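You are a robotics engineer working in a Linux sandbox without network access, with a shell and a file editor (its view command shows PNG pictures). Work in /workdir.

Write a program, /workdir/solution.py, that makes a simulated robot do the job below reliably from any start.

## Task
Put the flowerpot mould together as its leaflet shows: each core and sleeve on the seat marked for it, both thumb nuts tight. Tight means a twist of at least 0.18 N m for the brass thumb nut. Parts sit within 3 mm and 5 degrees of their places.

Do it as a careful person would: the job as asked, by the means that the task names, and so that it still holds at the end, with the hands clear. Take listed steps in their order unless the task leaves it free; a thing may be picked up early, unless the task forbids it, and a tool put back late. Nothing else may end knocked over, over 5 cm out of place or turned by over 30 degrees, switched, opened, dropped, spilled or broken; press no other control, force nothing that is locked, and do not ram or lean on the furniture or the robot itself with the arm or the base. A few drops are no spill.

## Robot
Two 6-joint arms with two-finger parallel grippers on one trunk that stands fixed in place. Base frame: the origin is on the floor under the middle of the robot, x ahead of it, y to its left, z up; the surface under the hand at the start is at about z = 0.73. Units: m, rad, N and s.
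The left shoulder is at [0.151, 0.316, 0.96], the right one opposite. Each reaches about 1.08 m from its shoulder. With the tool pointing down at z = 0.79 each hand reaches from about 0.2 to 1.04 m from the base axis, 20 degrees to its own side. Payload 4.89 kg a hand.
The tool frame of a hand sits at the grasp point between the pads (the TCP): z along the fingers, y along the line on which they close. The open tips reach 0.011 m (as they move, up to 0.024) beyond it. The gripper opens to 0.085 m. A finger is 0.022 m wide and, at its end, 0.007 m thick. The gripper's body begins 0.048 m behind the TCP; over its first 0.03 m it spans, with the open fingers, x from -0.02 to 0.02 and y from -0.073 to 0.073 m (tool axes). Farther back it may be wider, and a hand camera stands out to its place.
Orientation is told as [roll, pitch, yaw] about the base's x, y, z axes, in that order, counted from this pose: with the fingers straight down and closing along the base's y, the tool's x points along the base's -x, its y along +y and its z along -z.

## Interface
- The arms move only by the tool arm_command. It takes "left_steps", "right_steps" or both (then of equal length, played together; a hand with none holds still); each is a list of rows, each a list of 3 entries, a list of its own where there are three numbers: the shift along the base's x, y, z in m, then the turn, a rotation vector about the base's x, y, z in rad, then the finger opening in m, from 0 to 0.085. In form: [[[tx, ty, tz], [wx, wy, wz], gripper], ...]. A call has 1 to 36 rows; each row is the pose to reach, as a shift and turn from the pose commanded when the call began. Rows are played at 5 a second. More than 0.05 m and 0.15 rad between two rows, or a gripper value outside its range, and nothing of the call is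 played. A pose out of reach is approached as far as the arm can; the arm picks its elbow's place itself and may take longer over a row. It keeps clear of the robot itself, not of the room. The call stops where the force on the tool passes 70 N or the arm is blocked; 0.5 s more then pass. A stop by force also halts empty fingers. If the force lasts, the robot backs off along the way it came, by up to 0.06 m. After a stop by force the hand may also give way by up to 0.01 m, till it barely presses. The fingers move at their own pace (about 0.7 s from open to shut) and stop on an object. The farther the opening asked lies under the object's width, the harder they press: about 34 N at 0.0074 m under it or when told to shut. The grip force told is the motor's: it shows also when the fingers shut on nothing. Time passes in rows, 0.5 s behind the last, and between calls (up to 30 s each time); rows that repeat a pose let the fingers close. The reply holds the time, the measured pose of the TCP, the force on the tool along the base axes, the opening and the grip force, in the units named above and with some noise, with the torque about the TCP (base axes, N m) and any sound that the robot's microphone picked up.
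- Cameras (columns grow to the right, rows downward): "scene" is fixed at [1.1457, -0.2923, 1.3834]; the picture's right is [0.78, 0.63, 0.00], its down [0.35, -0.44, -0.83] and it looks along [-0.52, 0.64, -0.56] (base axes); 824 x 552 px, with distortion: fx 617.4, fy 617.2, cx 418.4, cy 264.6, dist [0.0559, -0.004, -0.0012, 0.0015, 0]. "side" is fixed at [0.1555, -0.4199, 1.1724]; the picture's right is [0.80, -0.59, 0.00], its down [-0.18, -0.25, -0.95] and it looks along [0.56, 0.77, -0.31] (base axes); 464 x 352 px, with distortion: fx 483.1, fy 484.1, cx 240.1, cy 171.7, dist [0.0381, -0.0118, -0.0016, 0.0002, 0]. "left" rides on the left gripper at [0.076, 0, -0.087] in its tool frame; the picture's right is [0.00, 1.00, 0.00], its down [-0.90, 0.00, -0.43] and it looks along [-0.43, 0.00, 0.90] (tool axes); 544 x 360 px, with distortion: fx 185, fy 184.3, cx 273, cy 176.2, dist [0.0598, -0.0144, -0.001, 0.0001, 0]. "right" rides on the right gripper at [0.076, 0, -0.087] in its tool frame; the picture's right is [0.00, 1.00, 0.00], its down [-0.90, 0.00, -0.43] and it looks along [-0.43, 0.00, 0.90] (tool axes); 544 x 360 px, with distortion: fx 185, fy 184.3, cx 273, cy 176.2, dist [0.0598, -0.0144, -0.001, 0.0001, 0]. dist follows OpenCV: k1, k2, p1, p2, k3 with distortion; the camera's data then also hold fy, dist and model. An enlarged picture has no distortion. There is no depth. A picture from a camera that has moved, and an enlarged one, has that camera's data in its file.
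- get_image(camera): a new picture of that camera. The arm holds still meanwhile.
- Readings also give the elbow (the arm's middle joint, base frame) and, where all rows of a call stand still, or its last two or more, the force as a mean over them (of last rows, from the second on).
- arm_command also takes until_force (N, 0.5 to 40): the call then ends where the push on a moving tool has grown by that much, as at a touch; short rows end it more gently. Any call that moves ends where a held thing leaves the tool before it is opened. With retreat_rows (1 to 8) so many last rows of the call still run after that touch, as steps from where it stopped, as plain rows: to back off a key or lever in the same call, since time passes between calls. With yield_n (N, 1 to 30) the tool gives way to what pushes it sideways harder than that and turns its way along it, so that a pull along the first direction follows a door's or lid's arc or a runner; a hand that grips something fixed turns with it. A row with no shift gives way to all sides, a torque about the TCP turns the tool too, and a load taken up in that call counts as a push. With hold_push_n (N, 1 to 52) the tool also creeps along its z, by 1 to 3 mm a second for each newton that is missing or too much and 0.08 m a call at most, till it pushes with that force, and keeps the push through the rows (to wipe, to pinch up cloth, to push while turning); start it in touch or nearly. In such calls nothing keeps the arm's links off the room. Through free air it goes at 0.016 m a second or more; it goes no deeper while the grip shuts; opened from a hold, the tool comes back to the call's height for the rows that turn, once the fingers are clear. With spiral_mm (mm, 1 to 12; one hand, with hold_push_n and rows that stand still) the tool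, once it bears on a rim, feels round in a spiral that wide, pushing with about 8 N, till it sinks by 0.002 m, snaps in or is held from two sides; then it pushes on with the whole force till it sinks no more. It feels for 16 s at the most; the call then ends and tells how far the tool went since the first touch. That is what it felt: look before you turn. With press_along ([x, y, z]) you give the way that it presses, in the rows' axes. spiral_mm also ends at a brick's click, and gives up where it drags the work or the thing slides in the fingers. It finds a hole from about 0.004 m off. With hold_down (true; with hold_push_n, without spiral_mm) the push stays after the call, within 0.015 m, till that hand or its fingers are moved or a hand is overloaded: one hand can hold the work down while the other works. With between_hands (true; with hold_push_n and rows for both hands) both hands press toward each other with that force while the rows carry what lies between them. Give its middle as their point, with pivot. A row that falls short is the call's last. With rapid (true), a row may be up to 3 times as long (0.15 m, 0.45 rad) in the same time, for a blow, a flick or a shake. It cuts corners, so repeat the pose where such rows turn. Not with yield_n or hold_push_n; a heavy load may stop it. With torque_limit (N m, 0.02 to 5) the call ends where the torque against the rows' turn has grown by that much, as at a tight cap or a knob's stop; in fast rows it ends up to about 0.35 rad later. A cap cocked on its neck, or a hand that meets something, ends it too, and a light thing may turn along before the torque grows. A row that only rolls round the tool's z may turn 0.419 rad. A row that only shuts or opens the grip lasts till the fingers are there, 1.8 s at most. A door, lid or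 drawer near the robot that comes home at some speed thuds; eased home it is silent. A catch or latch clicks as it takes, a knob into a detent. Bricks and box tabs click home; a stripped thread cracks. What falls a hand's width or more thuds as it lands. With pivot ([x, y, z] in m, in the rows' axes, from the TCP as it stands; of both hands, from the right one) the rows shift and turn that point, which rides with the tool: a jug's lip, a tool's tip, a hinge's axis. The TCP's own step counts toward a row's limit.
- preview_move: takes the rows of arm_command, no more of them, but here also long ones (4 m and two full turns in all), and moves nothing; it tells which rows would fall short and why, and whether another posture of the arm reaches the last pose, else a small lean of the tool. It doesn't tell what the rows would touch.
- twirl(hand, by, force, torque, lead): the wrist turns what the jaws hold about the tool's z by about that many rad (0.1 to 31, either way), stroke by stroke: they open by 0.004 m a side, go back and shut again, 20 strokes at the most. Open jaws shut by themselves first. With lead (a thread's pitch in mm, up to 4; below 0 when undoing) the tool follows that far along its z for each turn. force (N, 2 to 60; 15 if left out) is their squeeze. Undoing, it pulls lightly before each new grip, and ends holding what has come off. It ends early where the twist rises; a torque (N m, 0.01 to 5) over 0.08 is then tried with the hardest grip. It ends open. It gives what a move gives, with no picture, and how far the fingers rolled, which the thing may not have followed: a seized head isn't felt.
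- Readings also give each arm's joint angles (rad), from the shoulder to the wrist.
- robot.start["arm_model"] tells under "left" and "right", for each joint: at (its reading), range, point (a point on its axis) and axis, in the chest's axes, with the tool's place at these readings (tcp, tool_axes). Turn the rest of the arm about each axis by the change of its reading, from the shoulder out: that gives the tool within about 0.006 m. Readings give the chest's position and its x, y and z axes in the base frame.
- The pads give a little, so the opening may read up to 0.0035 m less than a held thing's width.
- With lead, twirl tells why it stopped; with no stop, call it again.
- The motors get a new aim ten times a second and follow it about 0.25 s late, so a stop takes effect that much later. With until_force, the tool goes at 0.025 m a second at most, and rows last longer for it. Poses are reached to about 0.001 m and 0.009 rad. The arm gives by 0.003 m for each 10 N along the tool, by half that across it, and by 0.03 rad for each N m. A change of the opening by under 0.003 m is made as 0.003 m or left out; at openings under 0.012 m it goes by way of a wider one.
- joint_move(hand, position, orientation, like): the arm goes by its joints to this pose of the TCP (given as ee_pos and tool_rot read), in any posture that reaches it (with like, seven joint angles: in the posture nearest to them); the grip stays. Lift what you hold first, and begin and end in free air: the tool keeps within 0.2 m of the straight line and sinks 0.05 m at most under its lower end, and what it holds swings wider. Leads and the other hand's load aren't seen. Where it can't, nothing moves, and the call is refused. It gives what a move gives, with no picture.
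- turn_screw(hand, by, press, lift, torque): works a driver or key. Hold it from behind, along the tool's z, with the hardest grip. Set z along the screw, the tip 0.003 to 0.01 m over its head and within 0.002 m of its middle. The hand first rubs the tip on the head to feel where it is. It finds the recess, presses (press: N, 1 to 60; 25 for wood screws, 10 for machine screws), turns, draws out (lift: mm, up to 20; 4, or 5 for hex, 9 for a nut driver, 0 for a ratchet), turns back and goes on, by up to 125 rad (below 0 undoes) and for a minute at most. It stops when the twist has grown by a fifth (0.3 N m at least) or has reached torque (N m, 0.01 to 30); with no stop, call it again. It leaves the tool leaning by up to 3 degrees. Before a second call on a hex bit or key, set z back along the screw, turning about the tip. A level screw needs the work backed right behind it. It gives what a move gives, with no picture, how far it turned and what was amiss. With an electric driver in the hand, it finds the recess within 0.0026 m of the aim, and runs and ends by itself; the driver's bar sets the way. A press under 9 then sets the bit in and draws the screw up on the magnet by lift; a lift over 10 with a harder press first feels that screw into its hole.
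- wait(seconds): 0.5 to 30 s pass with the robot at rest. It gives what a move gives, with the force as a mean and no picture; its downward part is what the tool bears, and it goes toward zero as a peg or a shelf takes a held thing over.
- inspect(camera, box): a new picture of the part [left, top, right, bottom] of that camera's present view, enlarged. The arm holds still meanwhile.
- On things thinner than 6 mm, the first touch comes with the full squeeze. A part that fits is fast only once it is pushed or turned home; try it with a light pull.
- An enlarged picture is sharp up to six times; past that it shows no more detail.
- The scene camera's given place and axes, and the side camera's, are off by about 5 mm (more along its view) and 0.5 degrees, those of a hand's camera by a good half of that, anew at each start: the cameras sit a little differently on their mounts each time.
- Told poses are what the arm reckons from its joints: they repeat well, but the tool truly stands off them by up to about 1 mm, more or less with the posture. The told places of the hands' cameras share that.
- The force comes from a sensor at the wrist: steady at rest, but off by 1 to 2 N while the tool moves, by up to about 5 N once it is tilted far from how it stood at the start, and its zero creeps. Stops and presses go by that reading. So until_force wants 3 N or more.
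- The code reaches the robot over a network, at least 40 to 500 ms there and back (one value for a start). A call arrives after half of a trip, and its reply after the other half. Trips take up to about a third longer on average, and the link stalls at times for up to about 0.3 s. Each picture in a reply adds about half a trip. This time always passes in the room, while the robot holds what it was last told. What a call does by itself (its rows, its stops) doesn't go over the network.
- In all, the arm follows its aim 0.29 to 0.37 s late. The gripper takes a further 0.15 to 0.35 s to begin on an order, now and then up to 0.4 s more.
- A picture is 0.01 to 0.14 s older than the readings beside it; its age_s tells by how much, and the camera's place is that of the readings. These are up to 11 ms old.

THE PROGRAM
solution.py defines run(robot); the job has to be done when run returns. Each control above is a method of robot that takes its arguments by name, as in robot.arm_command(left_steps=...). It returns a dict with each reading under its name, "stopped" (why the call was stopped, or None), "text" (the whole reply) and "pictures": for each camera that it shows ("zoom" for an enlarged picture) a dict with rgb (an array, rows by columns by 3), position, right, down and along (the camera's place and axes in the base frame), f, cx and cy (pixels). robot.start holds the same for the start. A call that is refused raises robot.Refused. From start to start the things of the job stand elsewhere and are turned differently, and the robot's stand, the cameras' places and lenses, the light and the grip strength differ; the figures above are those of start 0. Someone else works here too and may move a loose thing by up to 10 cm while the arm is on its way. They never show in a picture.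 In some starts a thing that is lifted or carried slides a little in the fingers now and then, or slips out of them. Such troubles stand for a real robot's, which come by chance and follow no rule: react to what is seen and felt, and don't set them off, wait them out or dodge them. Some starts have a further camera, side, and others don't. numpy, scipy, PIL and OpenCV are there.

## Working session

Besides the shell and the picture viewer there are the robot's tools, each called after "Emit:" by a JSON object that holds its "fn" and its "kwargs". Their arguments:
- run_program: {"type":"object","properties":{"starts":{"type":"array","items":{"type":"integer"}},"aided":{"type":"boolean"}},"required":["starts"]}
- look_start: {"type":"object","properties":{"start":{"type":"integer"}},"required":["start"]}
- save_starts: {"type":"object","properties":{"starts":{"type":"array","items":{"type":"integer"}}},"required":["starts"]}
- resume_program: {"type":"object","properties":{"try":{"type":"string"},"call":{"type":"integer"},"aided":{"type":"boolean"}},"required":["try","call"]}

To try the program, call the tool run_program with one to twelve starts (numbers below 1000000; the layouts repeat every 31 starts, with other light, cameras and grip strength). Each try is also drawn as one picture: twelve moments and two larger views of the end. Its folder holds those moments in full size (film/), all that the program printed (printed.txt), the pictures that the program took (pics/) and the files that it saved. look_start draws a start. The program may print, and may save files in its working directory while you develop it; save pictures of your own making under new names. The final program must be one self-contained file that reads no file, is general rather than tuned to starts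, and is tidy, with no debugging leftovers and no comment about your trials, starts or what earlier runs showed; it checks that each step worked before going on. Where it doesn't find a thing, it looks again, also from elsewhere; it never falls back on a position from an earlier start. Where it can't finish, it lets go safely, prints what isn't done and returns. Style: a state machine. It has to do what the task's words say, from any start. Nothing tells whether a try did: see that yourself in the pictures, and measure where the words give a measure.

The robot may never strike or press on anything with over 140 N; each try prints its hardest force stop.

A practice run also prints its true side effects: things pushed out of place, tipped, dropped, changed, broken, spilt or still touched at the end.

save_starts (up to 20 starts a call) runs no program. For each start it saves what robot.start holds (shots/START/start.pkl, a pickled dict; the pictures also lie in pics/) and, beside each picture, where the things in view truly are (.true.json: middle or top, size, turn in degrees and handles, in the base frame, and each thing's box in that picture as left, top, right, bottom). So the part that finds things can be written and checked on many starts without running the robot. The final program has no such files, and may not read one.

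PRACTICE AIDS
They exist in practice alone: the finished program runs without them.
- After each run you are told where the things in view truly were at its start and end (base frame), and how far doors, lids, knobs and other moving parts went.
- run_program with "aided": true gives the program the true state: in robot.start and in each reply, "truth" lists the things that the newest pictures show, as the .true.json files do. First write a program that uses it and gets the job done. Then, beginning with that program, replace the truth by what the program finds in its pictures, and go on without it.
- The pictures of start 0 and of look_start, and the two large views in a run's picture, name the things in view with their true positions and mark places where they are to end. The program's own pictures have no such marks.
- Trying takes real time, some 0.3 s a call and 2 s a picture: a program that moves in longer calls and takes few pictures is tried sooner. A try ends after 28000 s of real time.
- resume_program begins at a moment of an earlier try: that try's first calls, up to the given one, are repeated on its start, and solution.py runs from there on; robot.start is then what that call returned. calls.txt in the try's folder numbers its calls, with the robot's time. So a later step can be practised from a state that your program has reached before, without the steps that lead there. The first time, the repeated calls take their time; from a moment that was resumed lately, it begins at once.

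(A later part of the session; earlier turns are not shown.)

```bash
cd /workdir && cat src/50_room.py src/60_plan.py
```

```text
# ---------------------------------------------------------------- the arm and what it must not touch
# A pose is (x, y, z, roll, lean, yaw) of the left hand's grasp point; a positive lean lifts the camera.

SHOULDER = np.array([0.06, 0.42, 0.96])
TRUNK_FRONT = 0.19
UPPER_ARM, FOREARM = 0.425, 0.392
WRIST_BEHIND, WRIST_LINK, WRIST_ASIDE = 0.242, 0.1, 0.134
CAMERA = np.array([0.076, 0.0, -0.087])
CAMERA_PITCH = 0.446
WIDE_OPEN = 0.085
PAD_HALF = 0.011
FINGERS_DOWN = np.diag([-1.0, 1.0, -1.0])


def tool_axes(pose):
    return Rotation.from_euler("xyz", np.asarray(pose)[..., 3:]).as_matrix() @ FINGERS_DOWN


def raised(pose, by):
    return pose + np.array([0.0, 0.0, by, 0.0, 0.0, 0.0])


def posture(poses):
    """For each pose: balls (centre, radius) round the wrist's housings, and whether the joints allow it."""
    axes = tool_axes(poses)
    back = -axes[..., 2]
    wrist = poses[:, :3] + WRIST_BEHIND * back
    x, y, z = (wrist - SHOULDER).T
    span = np.sqrt(np.maximum(x * x + y * y - WRIST_ASIDE ** 2, 1e-6))
    heading = np.arctan2(y, x) + np.arctan2(WRIST_ASIDE, span)
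    ahead = np.stack([np.cos(heading), np.sin(heading), 0 * heading], 1)
    pitch = np.arctan2(np.sum(back * ahead, 1), back[:, 2])
    link = ahead * np.cos(pitch)[:, None] - UP * np.sin(pitch)[:, None]
    out = span - WRIST_LINK * np.cos(pitch)
    stretch = np.hypot(out, z + WRIST_LINK * np.sin(pitch))
    expected = poses[:, 5] - heading
    twist = np.arctan2(np.sum(np.cross(axes[..., 0], link) * back, 1), -np.sum(axes[..., 0] * link, 1))
    knuckle, left, lean = wrist - WRIST_LINK * link, np.cross(UP, ahead), poses[:, 4]
    meets_forearm = (lean > 0.93) & (np.sum(back * left, 1) < -0.43) & (stretch < 0.62)
    allowed = ((np.abs(expected + wrap(twist - expected)) < 2.9) & (np.abs(poses[:, 5] - 0.13) < 2.6)
               & (stretch > 0.156 + 0.1 * lean ** 2) & (stretch < UPPER_ARM + FOREARM - 0.02)
               & (out > 0.09) & (knuckle[:, 0] > TRUNK_FRONT) & ~meets_forearm)
    across = np.cross(link, left)
    rim = [knuckle - 0.032 * link + 0.016 * (np.cos(a) * across + np.sin(a) * left) for a in np.arange(6) * np.pi / 3]
    centres = np.stack([wrist, knuckle, knuckle + WRIST_ASIDE * left, *rim], 1)
    return centres, np.array([0.065, 0.05, 0.065] + [0.03] * len(rim)), allowed


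def finger_reach(opening):
    """How far the fingertips stand out beyond the grasp point."""
    return np.sqrt(0.0573 ** 2 - (opening / 2 - 0.0051) ** 2) - 0.0327


def hand_shape(opening):
    """Balls (x, y, z, radius) in the tool's frame that trace the fingers, the body and the camera."""
    inner, tip = opening / 2, finger_reach(opening)
    contour = np.array([(0.02, 0.0, -0.048), (0.02, 0.015, -0.048), (PAD_HALF, inner, tip - 0.0375),
                        (PAD_HALF, inner, tip), (PAD_HALF, inner + 0.007, tip),
                        (PAD_HALF, inner + 0.014, tip - 0.006), (0.0135, inner + 0.032, tip - 0.04),
                        (0.02, 0.064 + 0.1 * opening, -0.062 - 0.3 * opening)])
    trace = np.vstack([np.linspace(a, b, int(np.linalg.norm(b - a) / 0.007) + 1, endpoint=False)
                       for a, b in zip(contour[:-1], contour[1:])] + [contour[-1:]])
    balls = [(across * x, side * y, z, 0.0)
             for x, y, z in trace for side in (-1, 1) for across in (-1, -0.33, 0.33, 1)]
    balls += [(0.0, 0.0, z, 0.042) for z in np.arange(-0.09, -0.21, -0.03)]
    balls += [(-0.045, y, z, 0.015) for y in (-0.008, 0.008) for z in (-0.092, -0.117)]
    balls += [(0.055, 0.0, -0.103, 0.02), (0.074, 0.0, -0.103, 0.02), (0.086, 0.0, -0.097, 0.02)]
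    return np.array(balls)


def robot_balls(poses, shape):
    """For each pose: the centres of the balls round hand and wrist; their radii; whether the joints allow it."""
    centres, radii, allowed = posture(poses)
    points = poses[:, None, :3] + shape[:, :3] @ tool_axes(poses).transpose(0, 2, 1)
    return np.concatenate([points, centres], 1), np.append(shape[:, 3], radii), allowed


def part_points(part):
    sort = part.kind
    if sort is BAR:
        points = np.vstack([rectangle((0, 0), BAR_HALF, z, 6 * MM) for z in (0.0, sort.height)]
                           + [segment((-BAR_HALF[0], 0, 0), (BAR_HALF[0], 0, 0), 24)])
    else:
        points = np.vstack([circle(radius, z, count=12) for radius, z in sort.profile])[:, :3] @ rot_z(np.pi / 12)
    return points[:, :3] @ part.axes.T + part.origin


def lowest(part):
    return part_points(part)[:, 2].min()


@lru_cache(maxsize=64)
def part_block(part):
    """An upright block round a part: (x, y, yaw, half length, half width, rounding, top)."""
    sort, top = part.kind, part_points(part)[:, 2].max()
    if sort is BAR:
        return (*part.origin[:2], part.yaw, *BAR_HALF, 0.0, top)
    x, y, z = part.axes[:, 2]
    length, rounding = np.hypot(x, y) * (sort.height + sort.peg) / 2, abs(z) * sort.radius
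    return (*part.middle[:2], np.arctan2(y, x), length, sort.radius - rounding, rounding, top)


def round_corner(a, b):
    """The distance from a solid's square corner, given those from its two faces; negative inside."""
    return np.sqrt(np.maximum(a, 0) ** 2 + np.maximum(b, 0) ** 2) + np.minimum(np.maximum(a, b), 0)


def beside(block, points):
    """The level distance of points from a block's side, negative inside."""
    x, y, yaw, length, width, rounding, _ = block
    x, y = points[..., 0] - x, points[..., 1] - y
    along = np.abs(x * np.cos(yaw) + y * np.sin(yaw)) - length
    across = np.abs(y * np.cos(yaw) - x * np.sin(yaw)) - width
    return round_corner(along, across) - rounding


def outside(block, points):
    return round_corner(beside(block, points), points[..., 2] - block[-1])


def overlap(a, b):
    """Whether two parts would take up the same room on the table."""
    a, b = (b, a) if b.kind is BAR else (a, b)
    return beside(part_block(a), b.middle) < b.kind.radius - 3 * MM


# The fixed things of the workplace in the plate's frame: (x, y, half length, half width, rounding, top).
CORE_RACK = (0.035, 0.144, 0.074, 0.022, 0.0, -0.001)
CUP_RACK = (0.035, -0.151, 0.074, 0.020, 0.0, -0.001)
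PLATE = (*PLATE_MIDDLE, *PLATE_HALF, 0.0, 0.0)
TABLE = (0.0, 0.0, 1.0, 1.0, 0.0, -PLATE_HEIGHT)
SUPPORTS = (CORE_RACK, CUP_RACK, PLATE, TABLE)
STUDS = tuple((0.0, y, 0.0, 0.0, 0.003, STUD_HEIGHT) for y in (-STUD_Y, STUD_Y))
OTHER_KIT = ((0.0465, -0.37, 0.0625, 0.1, 0.0, 0.102), (0.194, -0.374, 0.032, 0.1, 0.0, 0.125),
             (0.103, -0.359, 0.133, 0.1, 0.0, 0.008))
WALL_Y = 0.265
LEAFLET_SLOPE = 0.55         # from the upright, away from the robot


def home_of(sort):
    """What the loose parts of a kind stand on or in."""
    return CUP_RACK if sort is CUP else CORE_RACK if sort in CORES else TABLE


class Room:
    """What is known of the workplace: the plate, the leaflet's foot, and the parts."""

    def __init__(self, plate):
        self.origin, self.yaw = plate[:3], plate[3]
        self.axes = rot_z(self.yaw)
        self.table = self.origin[2] - PLATE_HEIGHT
        self.leaflet = (0.22, 0.0, WALL_Y)   # its foot in the plate's frame: x = first + second * y, up to y = third
        self.parts = []
        self.shunned = []                    # poses that have gone wrong for the part in work
        self.blocked = []                    # directions in which it could not be pushed

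    def start_afresh(self):
        self.shunned, self.blocked = [], []

    def point(self, x, y, z=0.0):
        return self.origin + self.axes @ (x, y, z)

    def local(self, points):
        return (points - self.origin) @ self.axes

    def support(self, point):
        """The rack, plate or table under a point."""
        x, y, _ = self.local(point)
        return next((s for s in SUPPORTS if abs(x - s[0]) < s[2] and abs(y - s[1]) < s[3]), TABLE)

    def place(self, fixture):
        x, y, *size, top = fixture
        return (*self.point(x, y)[:2], self.yaw, *size, self.origin[2] + top)

    def blocks(self, without=None):
        return ([self.place(fixture) for fixture in SUPPORTS + STUDS + OTHER_KIT]
                + [part_block(part) for part in self.parts if part is not without])

    def ground(self, point):
        """The top of the highest thing under a point."""
        return max(block[-1] for block in self.blocks() if beside(block, point) < 0)

    def floor(self, part):
        """The height that a part rests at, its peg aside."""
        return max(lowest(part), self.place(self.support(part.middle))[-1])

    def at_home(self, part):
        """Whether a part stands as the loose parts of this job do."""
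        home = home_of(part.kind)
        return (part.upright and self.support(part.origin) is home and abs(self.local(part.origin)[2] - home[-1]) < MM
                and self.from_walls(part.origin) > 0 and all(beside(self.place(k), part.origin) > 0 for k in OTHER_KIT))

    def from_walls(self, points):
        """The distance of points from the wall and the leaflet, whichever is nearer."""
        x, y, z = np.moveaxis(self.local(points), -1, 0)
        offset, slope, end = self.leaflet
        before = offset + slope * y - x
        from_face = before * np.cos(LEAFLET_SLOPE) + (z + PLATE_HEIGHT) * np.sin(LEAFLET_SLOPE)
        return np.minimum(WALL_Y - y, round_corner(from_face, y - slope * before - end))

    def gaps(self, points, radii=0.0, floor=0.0, without=None):
        """From each ball to the nearest thing; mere points may come close to what is no higher than `floor`."""
        least = self.from_walls(points)
        for block in self.blocks(without):
            counted = np.broadcast_to((radii > 0) | (block[-1] > floor + 2 * MM), least.shape)
            least[counted] = np.minimum(least[counted], outside(block, points[counted]))
        return least - radii

    def clearance(self, poses, shape, floor=0.0, without=None):
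        """For each pose: the gap between the robot and the room, negative where it can't be taken."""
        points, radii, allowed = robot_balls(poses, shape)
        for pose in self.shunned:
            allowed &= np.any(np.abs(poses - pose) > (0.025, 0.025, np.inf, 0.2, 0.2, 0.3), 1)
        return np.where(allowed, self.gaps(points, radii, floor, without).min(1), -1.0)

    def lift_needed(self, poses, shape, margin):
        """For each pose: how far it must rise to pass over all that comes within `margin` of the robot."""
        points, radii, _ = robot_balls(poses, shape)
        ground = np.max([np.where(beside(block, points) < radii + margin, block[-1], 0.0)
                         for block in self.blocks()], 0)
        return np.max(ground + radii - points[..., 2], 1)

    def solids(self, sort):
        """The blocks that a part of this kind can't be in; it may well be round a stud or a core."""
        return ([self.place(fixture) for fixture in SUPPORTS + OTHER_KIT]
                + [part_block(part) for part in self.parts if not (sort in SLEEVES and part.kind in CORES)])

    def has_room(self, sort, points):
        """Whether the middle of a resting part can be at each point: clear of all, but not far above it."""
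        gap = np.min([outside(block, points) for block in self.solids(sort)], 0)
        return (gap > 1 * MM) & (gap < (0.05 if sort is BAR else 0.026)) & (self.from_walls(points) > 4 * MM)

    def rested(self, part):
        """A measured part set down exactly on what is under it; None if it can't be where it was measured."""
        body = np.linspace(part.at(3 * MM), part.at(part.kind.height - 3 * MM), 5)
        if min(outside(block, body).min() for block in self.solids(part.kind)) < 0.5 * MM:
            return None
        ground = self.place(self.support(part.middle))[-1]
        for foot in [lowest(part)] + [part.origin[2]] * part.upright:
            if abs(foot - ground) < 2.5 * MM:
                return replace(part, origin=part.origin + (ground - foot) * UP)
        return part if self.gaps(np.vstack([part_points(part), body])).min() < 3.5 * MM else None


def measure_leaflet(view, room):
    """The line along which the pale leaflet stands on the table, as Room keeps it; None if it doesn't show."""
    def steps(x, y):
        before, behind = (view.project(np.stack(np.broadcast_arrays(x + shift, y, -PLATE_HEIGHT), -1) @ room.axes.T
                                       + room.origin) for shift in (-3 * MM, 3 * MM))
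        return np.log((view.sample(behind)[..., 2] + 10) / (view.sample(before)[..., 2] + 10)), view.inside(behind)

    offsets, slopes = np.meshgrid(np.arange(0.19, 0.36, 2 * MM), np.arange(-0.3, 0.31, 0.01), indexing="ij")
    y = np.linspace(-0.14, 0.14, 29)
    step, _ = steps(offsets[..., None] + slopes[..., None] * y, y)
    score = np.median(step, -1) + 0.2 * step.mean(-1)
    best = np.unravel_index(np.argmax(score), score.shape)
    if score[best] < 0.2:
        return None
    y = np.arange(0.14, WALL_Y, 2 * MM)
    step, seen = steps(offsets[best] + slopes[best] * y, y)
    end = y[np.argmax(np.cumsum(np.where(seen & (step < 0.25 * score[best]), -1.0, 1.0)))]
    return offsets[best], slopes[best], end


# ---------------------------------------------------------------- planning
# A grip is a part as it lies in the tool's frame.

LEANS = np.concatenate([np.arange(-10, 0) * 0.08, np.arange(14) * 0.084])
TURNS = np.arange(24) * np.pi / 12
GRIP_PLAY = (0.016, 0.009)       # how much wider than a part the fingers come down over it
RELEASE_PLAY = 0.008
TIP_GAP = 1.5 * MM               # between the fingertips and what a part rests on
DEEPEST = 5 * MM                 # how far the fingertips reach past the middle of a part's band
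LEAST_GAP, GOOD_GAP = 2.5 * MM, 10 * MM
HEADROOM = 0.012
AWKWARD = 100.0                  # the cost of a pose on the way that the arm may not quite reach
WRIST_ALONE = np.zeros((0, 4))


@dataclass
class Grasp:
    pose: np.ndarray
    opening: float
    grip: Part
    rest: float              # the tilt at which the part is to be set aside; None if it goes to its seat


def in_tool(part, pose):
    axes = tool_axes(pose)
    return replace(part, origin=axes.T @ (part.origin - pose[:3]), axes=axes.T @ part.axes)


def in_base(grip, pose):
    axes = tool_axes(pose)
    return replace(grip, origin=axes @ grip.origin + pose[:3], axes=axes @ grip.axes)


def loaded_shape(grip, opening):
    return np.vstack([hand_shape(opening), np.pad(part_points(grip), ((0, 0), (0, 1)))])


def poses_for(grip, middle, axes, turns):
    """The poses that give a gripped part this middle and these axes, turned about the upright by each of `turns`."""
    roll, lean, yaw = Rotation.from_matrix(axes @ grip.axes.T @ FINGERS_DOWN).as_euler("xyz")
    poses = np.array([(0.0, 0.0, 0.0, roll, lean, wrap(yaw + each)) for each in turns])
    poses[:, :3] = middle - tool_axes(poses) @ grip.middle
    return poses


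def tightness(gaps):
    """The cost of a narrow gap; endless where it is too narrow."""
    return np.where(gaps < LEAST_GAP, np.inf, 3 * np.maximum(1 - gaps / GOOD_GAP, 0) ** 2)


def plan_setting(room, grip, seated, now, without=None):
    """The best pose for making a gripped part the `seated` one, and its cost."""
    poses = poses_for(grip, seated.middle, seated.axes, (0.0, np.pi) if grip.kind is BAR else TURNS)
    costs = (tightness(room.clearance(poses, hand_shape(grip.width + RELEASE_PLAY), seated.origin[2], without))
             + 0.15 * np.abs(poses[:, 5] - now[5]) + 0.3 * np.abs(np.cos(poses[:, 5] - room.yaw)))
    return poses[np.argmin(costs)], costs.min()


def regrip_poses(sort, tilt, yaws):
    """Where the hand needs room to take a part from the origin: from straight above, or leaning to turn it over."""
    ahead, lean = (0.018, min(sort.lying_tilt - 0.65, LEANS[-1])) if tilt else (0.0, 0.0)
    return np.array([(*(rot_z(yaw) @ (ahead, 0.0, 0.024)), 0.0, lean, wrap(yaw)) for yaw in yaws])


def plan_parking(room, grip, tilt, now, without=None):
    """The best pose for resting a gripped part at a tilt on a free spot of the table, and its cost."""
    sort, axes = grip.kind, attitude(tilt, room.yaw)
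    spots = np.array([room.point(x, y, -PLATE_HEIGHT)
                      for x in np.arange(-0.22, 0.22, 0.02) for y in np.arange(-0.22, 0.21, 0.02)])
    free = room.gaps(spots, floor=room.table, without=without)
    spots, free = np.pad(spots, ((0, 0), (0, 3)))[free > sort.radius + GOOD_GAP], free[free > sort.radius + GOOD_GAP]
    rise = -lowest(centred(sort, np.zeros(3), axes)) * UP
    poses = (spots[:, None] + poses_for(grip, rise, axes, TURNS)).reshape(-1, 6)
    later = (spots[:, None] + regrip_poses(sort, tilt, room.yaw + TURNS)).reshape(-1, 6)
    costs = (np.repeat(3 * np.linalg.norm((spots - now)[:, :2], axis=1) + 30 * np.maximum(0.06 - free, 0), len(TURNS))
             + 0.1 * np.abs(poses[:, 5] - now[5]) + tightness(room.clearance(poses, WRIST_ALONE) - 2 * MM)
             + tightness(room.clearance(later, WRIST_ALONE) - 6 * MM))
    loaded, empty = loaded_shape(grip, grip.width + RELEASE_PLAY), hand_shape(2 * sort.radius + GRIP_PLAY[0])
    best, least = None, np.inf
    for some in np.array_split(np.argsort(costs), len(costs) // 100)[:20]:
        if costs[some[0]] + 0.4 >= least:
            break
        total = (costs[some] + tightness(room.clearance(poses[some], loaded, room.table, without))
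                 + tightness(room.clearance(later[some], empty, room.table, without) - 2 * MM))
        if total.min() < least:
            best, least = poses[some[np.argmin(total)]], total.min()
    return best, least


def pad_grips(sort, axes, floors, offset):
    """Ways to hold a part that has these axes in the tool's frame, each after its cost.

    The fingertips stay above the `floors`, planes given as (normal, height) in the part's frame.
    The hold is `offset` along the part from its middle.
    """
    if abs(axes[1, 2]) > 0.5:
        hold, line = (sort.height - sort.peg) / 2 * UP, 3 * MM * axes[:, 1]
    elif sort is BAR:
        hold, line = np.array([offset, 0.0, sort.height / 2]), sort.height / 2 * axes[:, 2]
    else:
        hold, line = (sort.band.mean() + offset) * UP, (np.ptp(sort.band) / 2 - abs(offset)) * axes[:, 2]
    grip = Part(sort, np.zeros(3), axes)
    x = np.arange(-8, 9) * 1.5 * MM
    depth = np.full(len(x), DEEPEST)
    for normal, height in floors:
        up = axes @ normal
        sunk = x * up[0] + PAD_HALF * abs(up[0]) + (grip.width / 2 + 0.015) * abs(up[1])
        depth = np.minimum(depth, (hold @ normal - height - TIP_GAP - sunk) / -up[2])
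    x, depth = np.tile(x, 2), np.append(depth, depth - 3 * MM)
    along = np.linspace(-1, 1, 15)[:, None]
    covered = 2 * np.linalg.norm(line) * np.mean(np.clip((PAD_HALF - np.abs(x + along * line[0])) / (5 * MM), 0, 1)
                                                 * np.clip((depth - along * line[2]) / (2 * MM), 0, 1), 0)
    costs = np.where(covered > 1.5 * MM, 3 * MM / (covered + 1e-9) + 20 * np.abs(x) - 20 * depth, np.inf)
    origins = np.stack([x, 0 * x, finger_reach(grip.width) - depth], 1) - axes @ hold
    origins[:, 1] = -grip.span.mean()
    best = np.argmin(costs)
    return [(costs[k] + 0.7 * (k != best), replace(grip, origin=origins[k]))
            for k in range(len(x)) if np.isfinite(costs[k]) and (k - best) % 17 in (0, 2, 15, 4, 13)]


def strain(lean):
    return abs(lean) + 0.5 * lean ** 2


def possible_grips(part, floor, cramped):
    """All ways to hold a part as (cost, grip, rest); the nearer that brings it to its seat, the cheaper."""
    sort, options = part.kind, []
    sides = [0.0] if part.upright and sort is not BAR else [0.0, np.pi]
    if sort is not BAR and abs(part.axes[2, 2]) < 0.45:
        sides += [np.pi / 2, -np.pi / 2]
    offsets = [0.0]
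    if sort is BAR:
        offsets += [0.025, -0.025, 0.05, -0.05, 0.065, -0.065]
    elif cramped and not part.upright and np.ptp(sort.band) > 0.03:
        offsets += [0.012, -0.012]
    for side, lean in product(sides, LEANS):
        axes = tool_axes([0, 0, 0, 0, lean, side]).T @ attitude(0.0 if sort is BAR else part.tilt, 0.0)
        rests = {None: 0.0, 0.0: 3.0}
        if abs(axes[1, 2]) > 0.5:
            rests = {part.tilt: 13.0}
        elif sort is not BAR and not part.upright:
            rests.update({sort.lying_tilt: 12.0, np.pi: 24.0})
        for (rest, cost), offset in product(rests.items(), offsets):
            resting = Part(sort, np.zeros(3), attitude(rest or 0.0, 0.0))
            up = axes @ resting.axes[2]
            next_lean = np.arctan2(up[0], -up[2])
            unfit = rest is None and (abs(offset) > 0.035 or (sort is NUT and abs(next_lean) > 0.05))
            if LEANS[0] - 0.01 < next_lean < LEANS[-1] + 0.01 and not unfit:
                floors = [(part.axes[2], floor - part.origin[2]),
                          (resting.axes[2], 0.0 if rest is None else lowest(resting))]
                cost += strain(lean) + strain(next_lean) + 15 * abs(offset) + 0.5 * (lean < -0.65)
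                options += [(cost + more, grip, rest) for more, grip in pad_grips(sort, axes, floors, offset)]
    return options


def plan_grasp(room, part, seated, now, cramped=False):
    """The best Grasp for a part, or None; if `cramped`, it tries more ways and lets the fingers come closer."""
    floor = room.floor(part)
    slack, count = (LEAST_GAP, 144) if cramped else (0.0, 48)
    lying = part.kind is not BAR and abs(part.axes[2, 2]) < 0.999
    ends = [part, part.end_for_end()] if lying and part.kind is SPACER else [part]
    options = sorted(((cost + 8 * abs(roll), grip, rest, end.axes @ rot_z(roll))
                      for end, roll in product(ends, (0.0, -0.2, 0.2, -0.35, 0.35) if lying else (0.0,))
                      for cost, grip, rest in possible_grips(replace(end, axes=end.axes @ rot_z(roll)), floor, cramped)
                      ), key=lambda option: option[0])
    turns = (0.0,) if lying or part.kind is BAR else np.arange(count) * 2 * np.pi / count + room.yaw - part.yaw
    best, least, parking = None, np.inf, {}
    for cost, grip, rest, axes in options:
        if cost >= least:
            break
        poses = poses_for(grip, part.middle, axes, turns)
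        poses = poses[room.clearance(poses, WRIST_ALONE) >= LEAST_GAP]
        if not len(poses):
            continue
        costs = np.array([cost + 0.5 * narrow + 0.03 * np.abs(poses[:, 5] - now[5])
                          + tightness(room.clearance(poses, hand_shape(grip.width + play), floor, part) + slack)
                          for narrow, play in enumerate(GRIP_PLAY)])
        if costs.min() < least:
            costs[:, room.clearance(poses, hand_shape(grip.width), floor, part) < LEAST_GAP] = np.inf
        if costs.min() >= least:
            continue
        if rest is None:
            likely = poses[np.argmin(costs.min(0))]
            setting, more = plan_setting(room, grip, seated, likely, part)
            costs += more + 0.15 * (np.abs(poses[:, 5] - setting[5]) - abs(likely[5] - setting[5]))
        else:
            key = (rest, grip.axes.round(3).tobytes())
            if key not in parking:
                parking[key] = plan_parking(room, grip, rest, poses[0], part)[1]
            costs += parking[key] / 2
        if costs.min() < least:
            narrow, k = np.unravel_index(np.argmin(costs), costs.shape)
            best, least = Grasp(poses[k], grip.width + GRIP_PLAY[narrow], grip, rest), costs.min()
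    return best


def plan_nudge(room, part):
    """The poses from and to which the shut fingers best push a part into the open, or None."""
    def cramped(push):
        point = foot + push
        near = 0.04 + part.kind.radius - room.gaps(point[None], floor=floor, without=part)[0]
        return 30 * max(near, 0.0) + 8 * np.linalg.norm(np.maximum(np.abs(room.local(point)[:2]) - 0.1, 0.0))

    floor, shut = room.floor(part), hand_shape(0.0)
    foot = np.append(part.middle[:2], floor)
    body = np.vstack([part_points(part), np.linspace(part.origin, part.at(part.kind.height), 16)])
    closest = np.minimum(room.gaps(body, floor=floor, without=part), 0.0) - 1.5 * MM
    aside, lean, yaw = np.array(list(product((0.0, -4 * MM, 4 * MM), (-0.4, 0.0, 0.3, 0.6, 0.9), TURNS[::2]))).T
    tips = np.column_stack([np.zeros((len(yaw), 4)), lean, wrap(room.yaw + yaw)])
    tips[:, :3] = (foot + np.outer(2 * TIP_GAP + PAD_HALF * np.abs(np.sin(lean)), UP)
                   - finger_reach(0.0) * tool_axes(tips)[..., 2])
    pushes = [length * rot_z(room.yaw + angle)[:, 0] for length, angle in product((0.02, 0.05, 0.09), TURNS)]
    best, least = None, cramped(0 * UP) + 0.8
    for push in sorted(pushes, key=cramped):
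        if (cramped(push) >= least or any(unit(push) @ way > 0.7 for way in room.blocked)
                or np.any(room.gaps(np.linspace(body, body + push, 40), floor=floor, without=part) < closest)):
            continue
        starts = tips + np.outer(aside, np.append(np.cross(UP, unit(push)), np.zeros(3)))
        ends = starts + np.append(push - (part.kind.radius + 7 * MM) * unit(push), np.zeros(3))
        close = np.ones(len(tips), bool)
        while close.any():
            starts[close, :3] -= 3 * MM * unit(push)
            balls, radii, _ = robot_balls(starts[close], shut)
            close[close] = np.min(outside(part_block(part), balls) - radii, 1) < LEAST_GAP
        costs = cramped(push) + 0.2 * strain(lean) + 30 * np.abs(aside)
        for share in (0.0, 1.0, 0.5, 0.25, 0.75, 0.125, 0.375, 0.625, 0.875):
            fit_so_far = costs < least
            if fit_so_far.any():
                gaps = room.clearance((starts + share * (ends - starts))[fit_so_far], shut, floor, part)
                costs[fit_so_far] += 0.05 * tightness(gaps + 1.5 * MM)
        if costs.min() < least:
            best, least = (starts[np.argmin(costs)], ends[np.argmin(costs)]), costs.min()
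    return best


def viewing_pose(point, distance, lean, yaw, above=0.3):
    """The pose that has a point `above` rad over the middle of the picture, clear of the fingers."""
    sight = np.array([np.sin(above - CAMERA_PITCH), 0.0, np.cos(above - CAMERA_PITCH)])
    pose = np.array([0.0, 0.0, 0.0, 0.0, lean, yaw])
    pose[:3] = point - tool_axes(pose) @ (CAMERA + distance * sight)
    return pose


def plan_look(room, point, distance, now, slant=0.0, side=0.0):
    """A clear pose for looking at a point from above, or as near as can be at a `slant` from a `side`."""
    poses = np.array([viewing_pose(point, distance * more, lean, room.yaw + yaw) for more, lean, yaw
                      in product((1.0, 1.3), np.arange(-3, 6) * 0.15, np.arange(-3, 4) * np.pi / 4)])
    sights = poses[:, :3] + tool_axes(poses) @ CAMERA - point
    rays = point + unit(sights)[:, None] * np.arange(0.03, 0.11, 0.01)[:, None]
    costs = (np.linalg.norm(unit(sights) - attitude(slant, side)[:, 2], axis=1)
             + 0.5 * np.linalg.norm(sights, axis=1) / distance + 0.06 * np.abs(poses[:, 5] - now[5])
             + 0.05 * np.abs(np.sin(2 * (poses[:, 5] - room.yaw)))
             + 0.5 * (room.gaps(rays, floor=point[2]).min(1) < 4 * MM))
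    costs[room.clearance(poses, hand_shape(WIDE_OPEN)) < GOOD_GAP] = np.inf
    return poses[np.argmin(costs)] if np.isfinite(costs.min()) else None


def poses_between(a, b, step):
    """Evenly spaced poses after `a`, up to `b`."""
    count = int(max(np.linalg.norm((b - a)[:3]) / step, np.abs((b - a)[3:]).sum() / 0.14)) + 1
    return a + (b - a) * (np.arange(1, count + 1) / count)[:, None]


def poses_along(corners, step):
    return np.vstack([corners[0]] + [poses_between(a, b, step) for a, b in zip(corners[:-1], corners[1:])])


def plan_route(room, start, goal, shape, step, low):
    """The poses of a clear way that rises no more than it must, or None; a `low` one rather goes round things."""
    def via(position, share):
        return np.append(position[:3], start[3:] + share * (goal - start)[3:])

    def wall_gap(poses):
        points, radii, _ = robot_balls(poses, shape)
        return np.min(room.from_walls(points) - radii)

    hub = np.append(room.point(0.03, -0.02)[:2], max(start[2], goal[2]))
    across = np.cross(UP, unit((goal - start)[:3] * (1, 1, 0)))
    level = np.array([1, 1, 1, 0, 0, 1])
    ways = [[], [via(goal, 0)], [via(start, 1)], [via(hub, 0), via(hub, 1)], [via(hub, 0) * level, via(hub, 1) * level]]
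    if low:
        ways += [[via(start[:3] + share * (goal - start)[:3] + aside * across, share)]
                 for share, aside in product((0.15, 0.5, 0.85), (-0.08, -0.04, 0.04, 0.08))]
    needed = min(LEAST_GAP, wall_gap(np.array([start, goal])) - 1 * MM)
    best, least = None, np.inf
    for extra, vias in product((0.0, 0.03, 0.08, 0.16), ways):
        if least < AWKWARD and (extra or not low):
            break
        corners = np.array([start, *vias, goal])
        if low:
            corners[:, 2] = min(start[2], goal[2])
        poses = poses_along(corners, step)
        heights = poses[:, 2] + np.maximum(room.lift_needed(poses, shape, step / 2) + HEADROOM, 0.0) + extra
        if low or np.any(heights > poses[:, 2]):
            heights = maximum_filter1d(heights, 3)
            heights = np.minimum(np.maximum.accumulate(heights), np.maximum.accumulate(heights[::-1])[::-1])
        poses[:, 2] = heights
        poses = poses_along([start, *poses, goal], 1.5 * step)
        poses = poses[1:][np.abs(np.diff(poses, axis=0)).max(1) > 0.1 * MM]
        if not len(poses):
            return poses
        cost = np.sum(poses[:, 2] - room.table) + AWKWARD * np.sum(~posture(poses)[2])
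        if cost < min(least, 5 * AWKWARD) and wall_gap(poses) > needed:
            best, least = poses, cost
    return best
```

```bash
cd /workdir && cat dev/tail.py; cat dev/mont.py; cat dev/odd.sh; cat dev/lib.py | head -60
```

```text
# ================================================================ development only
import pickle as _pickle, traceback as _traceback, builtins as _builtins, io as _io, base64 as _base64
np.set_printoptions(suppress=True, linewidth=250, precision=1)
_LOG, _SHOTS, _NOW, _STATES = [], [], [0.0, 0], {}
_KINDS = {k.name: k for k in CORES + SLEEVES + (SPACER, NUT, CUP, BAR)}
_RESUME = None
_INJECT = 0.0
_TRUTH = []
_TN = {'small core': 'small brass core', 'medium core': 'medium brass core', 'large core': 'large brass core', 'yellow sleeve': 'yellow mould sleeve', 'red sleeve': 'red mould sleeve', 'blue sleeve': 'blue mould sleeve', 'pouring cup': 'white pouring cup', 'clamp bar': 'black clamp bar', 'spacer': 'steel spacer', 'thumb nut': 'brass thumb nut'}

def _log(text):
    _LOG.append(f"{_NOW[0]:.0f} #{_NOW[1]} {text}")

def print(*a):
    _log("** " + " ".join(map(str, a)))
    if 'Error' in str(a[0]): _builtins.print(*[str(x)[:400] for x in a])

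def _draw(view, part, name):
    im = np.clip(255 * (view.rgb / 255) ** 0.8, 0, 255).astype(np.uint8)[:, :, ::-1].copy()
    for u, v in view.project(moved(outline_of(part, view), part.axes, part.origin)[:, :3]):
        if abs(u) < 2000 and abs(v) < 2000: cv2.circle(im, (int(u * 16), int(v * 16)), 16, (255, 0, 255), -1, cv2.LINE_AA, 4)
    cv2.imwrite(name, im)

def debug(tag, *a):
    a = list(a)
    if a and isinstance(a[0], View):
        view, part = a[:2]
        name = f"d{_NOW[1]:03d}_{tag}.jpg"
        _draw(view, part, name)
        _SHOTS.append((_NOW[1], tag, view.mount, part.kind.name, part.origin.copy(), part.axes.copy()))
        a = [f"s{part.support:.2f}"] + a[2:]
        if _TRUTH and tag in ('examined', 'grip') or _TRUTH and tag == 'close' and not part.upright:
            ts = [t for t in _TRUTH[-1] if t['name'] == _TN[part.kind.name]]
            if ts:
                t = min(ts, key=lambda t: np.linalg.norm(t['centre'] - part.middle))
                a += ['| err', (part.middle - t['centre']) * 1000, 'true tilt', t['tilt']]
    _log(f"{tag} " + " ".join(np.array2string(x, precision=3 if tag in ('plan', 'plate', 'calibrated') else 1) if isinstance(x, np.ndarray) else f"{x:.4g}" if isinstance(x, float) else str(x) for x in a))

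_vinit = View.__init__
def _init(self, picture, mount=None):
    _vinit(self, picture, mount); self.mount = mount
View.__init__ = _init

class _Recorder:
    def __init__(s, robot):
        s.robot = robot; s.start = robot.start; s.Refused = robot.Refused; s.log = [('start', {}, robot.start)]
    def __getattr__(s, name):
        def call(**kw):
            r = getattr(s.robot, name)(**kw)
            s.log.append((name, kw, r)); _NOW[0] = r.get('time_s', _NOW[0]); _NOW[1] += 1
            if r.get('truth'): _TRUTH[:] = [r['truth']['things'] if isinstance(r['truth'], dict) else r['truth']]
            if r.get('stopped') and not any(w in r['stopped'] for w in ('changed by as much', 'sank and bears', 'twist at the wrist')): _log(f"stopped: {r['stopped'].split('; the commanded')[0]}")
            odd = [l for l in r.get('text', '').split('\n') if 'sound' in l or 'heard' in l]
            if odd: _log(' | '.join(odd))
            return r
        return call

class _P(_pickle.Pickler):
    def persistent_id(s, o):
        if isinstance(o, Kind): return ('k', o.name)
        if isinstance(o, _Recorder): return ('r',)
        if isinstance(o, type) and o.__name__ in ('Part', 'Step', 'Room', 'Grasp'): return ('c', o.__name__)

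def _freeze(job):
    f = _io.BytesIO()
    _P(f).dump(({k: v for k, v in job.__dict__.items() if k != 'hand' and not callable(v) or k == 'robot'},
                {k: v for k, v in job.hand.__dict__.items() if not k.startswith('first')}))
    return f.getvalue()

def _thaw(job, data, rec):
    class U(_pickle.Unpickler):
        def persistent_load(s, p): return _KINDS[p[1]] if p[0] == 'k' else globals()[p[1]] if p[0] == 'c' else rec
    a, b = U(_io.BytesIO(data)).load()
    job.__dict__.update(a); job.hand.__dict__.update(b)

def run(robot):
    if _RESUME:
        r = robot.get_image(camera='left'); robot.start = {**robot.start, **r}
    rec = _Recorder(robot)
    job = Assembly(rec)
    if _RESUME:
        _thaw(job, _base64.b64decode(_RESUME[2]), rec); _NOW[1] = _RESUME[0] + 1
        job.park = lambda: State[_RESUME[1]]
    for st in State:
        if hasattr(job, st.name.lower()):
            def wrapped(f=getattr(job, st.name.lower()), st=st):
                if st.name in ('SEARCH', 'RETREAT', 'SET_ASIDE', 'REVIEW', 'NUDGE'): _log(f"> {st.name}")
                if st.name == 'LOCATE': _log(f"> LOCATE {job.part.kind.name}")
                _STATES[(_NOW[1], st.name)] = _freeze(job)
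                return f()
            setattr(job, st.name.lower(), wrapped)
    if _INJECT:
        rng, plain, done = np.random.default_rng(int(robot.start['pictures']['left']['rgb'].sum())), job.travel, set()
        def travel(goal):
            if job.grip and job.step not in done and job.rest is None:
                done.add(job.step)
                route = job.route(goal)
                if rng.random() < _INJECT and route is not None and len(route) > 3:
                    n = rng.integers(1, len(route) - 1); hand = job.hand
                    hand.travel(route[:n]); hand.asked = job.grip.width + 0.02
                    hand.follow(route[n:n + 3]); rec.wait(seconds=1)
                    raise Trouble('INJECTED drop')
            plain(goal)
        job.travel = travel
    try:
        job.run()
    except Exception:
        print(_traceback.format_exc()[-400:]); _log(_traceback.format_exc())
    _builtins.print('left:', sum(s.part is None for s in job.steps))
    open('log.txt', 'w').write('\n'.join(_LOG) + '\n')
    _pickle.dump(rec.log, open('rec.pkl', 'wb')); _pickle.dump(_SHOTS, open('shots.pkl', 'wb')); _pickle.dump(_STATES, open('states.pkl', 'wb'))
import sys,cv2,numpy as np
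out=sys.argv[1]; cols=int(sys.argv[2]); w=int(sys.argv[3])
ims=[cv2.imread(f) for f in sys.argv[4:]]
h=int(w*ims[0].shape[0]/ims[0].shape[1])
res=[]
for f,i in zip(sys.argv[4:],ims):
    i=cv2.resize(i,(w,h),interpolation=cv2.INTER_AREA if i.shape[1]>w else cv2.INTER_CUBIC)
    cv2.putText(i,f.split('/')[-1][:-4],(4,14),0,0.45,(255,0,255),1); res.append(i)
while len(res)%cols: res.append(np.zeros_like(res[0]))
cv2.imwrite(out,np.vstack([np.hstack(res[j:j+cols]) for j in range(0,len(res),cols)]))
#!/bin/bash
# odd.sh run : the unusual lines of a log
grep -E '\*\*|stopped|examined|nudge|held\?|aside|> (SEARCH|NUDGE|RETREAT)|Traceback' /workdir/runs/$1/log.txt | grep -v 'not done' | cut -c1-${2:-170}
import glob,pickle,time,sys,os
exec(''.join(open(f).read() for f in sorted(glob.glob('/workdir/src/[1-7]*.py'))))
np.set_printoptions(suppress=True,linewidth=200,precision=1)
KINDS={k.name:k for k in CORES+SLEEVES+(SPACER,NUT,CUP,BAR)}
NM={'small brass core':CORES[0],'medium brass core':CORES[1],'large brass core':CORES[2],'yellow mould sleeve':SLEEVES[0],'red mould sleeve':SLEEVES[1],'blue mould sleeve':SLEEVES[2],'white pouring cup':CUP,'black clamp bar':BAR,'steel spacer':SPACER,'brass thumb nut':NUT}
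def rec(d): return pickle.load(open(f'/workdir/runs/{d}/rec.pkl','rb'))
def shots(d): return pickle.load(open(f'/workdir/runs/{d}/shots.pkl','rb'))
def pose_at(log,i):
    while 'left_ee_pos' not in log[i][2]: i-=1
    return np.r_[log[i][2]['left_ee_pos'],log[i][2]['left_tool_rot']]
def draw(view,parts,text='',peg=True):
    im=np.clip(255*(view.rgb/255)**0.7,0,255).astype(np.uint8)[:,:,::-1].copy()
    for part in parts:
        for u,v in view.project(moved(outline_of(part,view,peg),part.axes,part.origin)[:,:3]):
            if abs(u)<2000 and abs(v)<2000: cv2.circle(im,(int(u*16),int(v*16)),16,(255,0,255),-1,cv2.LINE_AA,4)
    cv2.putText(im,text,(4,20),0,0.6,(0,255,255),2)
    return im
def sheet(ims,cols=4,w=400,name='/workdir/dev/m.png'):
    ims=[cv2.resize(i,(w,w*i.shape[0]//i.shape[1]),interpolation=cv2.INTER_AREA) for i in ims]
    while len(ims)%cols: ims.append(0*ims[0])
    cv2.imwrite(name,np.vstack([np.hstack(ims[j:j+cols]) for j in range(0,len(ims),cols)]))
def drops():
    out=[]
    for f in sorted(glob.glob('/workdir/runs/012_*/drops.pkl')):
        for it in pickle.load(open(f,'rb')):
            it['run']=f.split('/')[-2]
            t2=[t for t in it['things2'] if t['name']==it['truth']['name']]
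            if t2: it['truth']=min(t2,key=lambda t:np.linalg.norm(np.array(t['centre'])-it['truth']['centre']))
            out.append(it)
    return out
import io
def state(run,call,name):
    if 'Step' not in globals(): exec(open('/workdir/src/80_job.py').read(),globals())
    S=pickle.load(open(f'/workdir/runs/{run}/states.pkl','rb'))
    class U(pickle.Unpickler):
        def persistent_load(s,p): return KINDS[p[1]] if p[0]=='k' else globals()[p[1]] if p[0]=='c' else None
    return U(io.BytesIO(S[(call,name)])).load()
```

```bash
cd /workdir && ls runs/029_start2342/pics | grep png | sed -n 50,85p | tr '\n' ' '; cd runs/029_start2342/pics; python3 /workdir/dev/mont.py /workdir/dev/m.png 4 400 $(ls *.png | sed -n 55,78p)
```

```text
076_zoom.png 077_zoom.png 079_zoom.png 080_zoom.png 082_zoom.png 085_zoom.png 088_zoom.png 092_zoom.png 097_zoom.png 099_zoom.png 102_zoom.png 104_zoom.png 110_zoom.png 112_zoom.png 115_zoom.png 117_zoom.png 122_zoom.png 125_zoom.png 127_zoom.png 130_zoom.png 135_zoom.png 137_zoom.png 139_zoom.png 142_zoom.png 146_zoom.png 148_zoom.png 151_zoom.png 153_zoom.png 155_zoom.png 158_zoom.png 160_zoom.png 162_zoom.png 165_zoom.png 167_zoom.png 169_zoom.png 171_zoom.png 
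```

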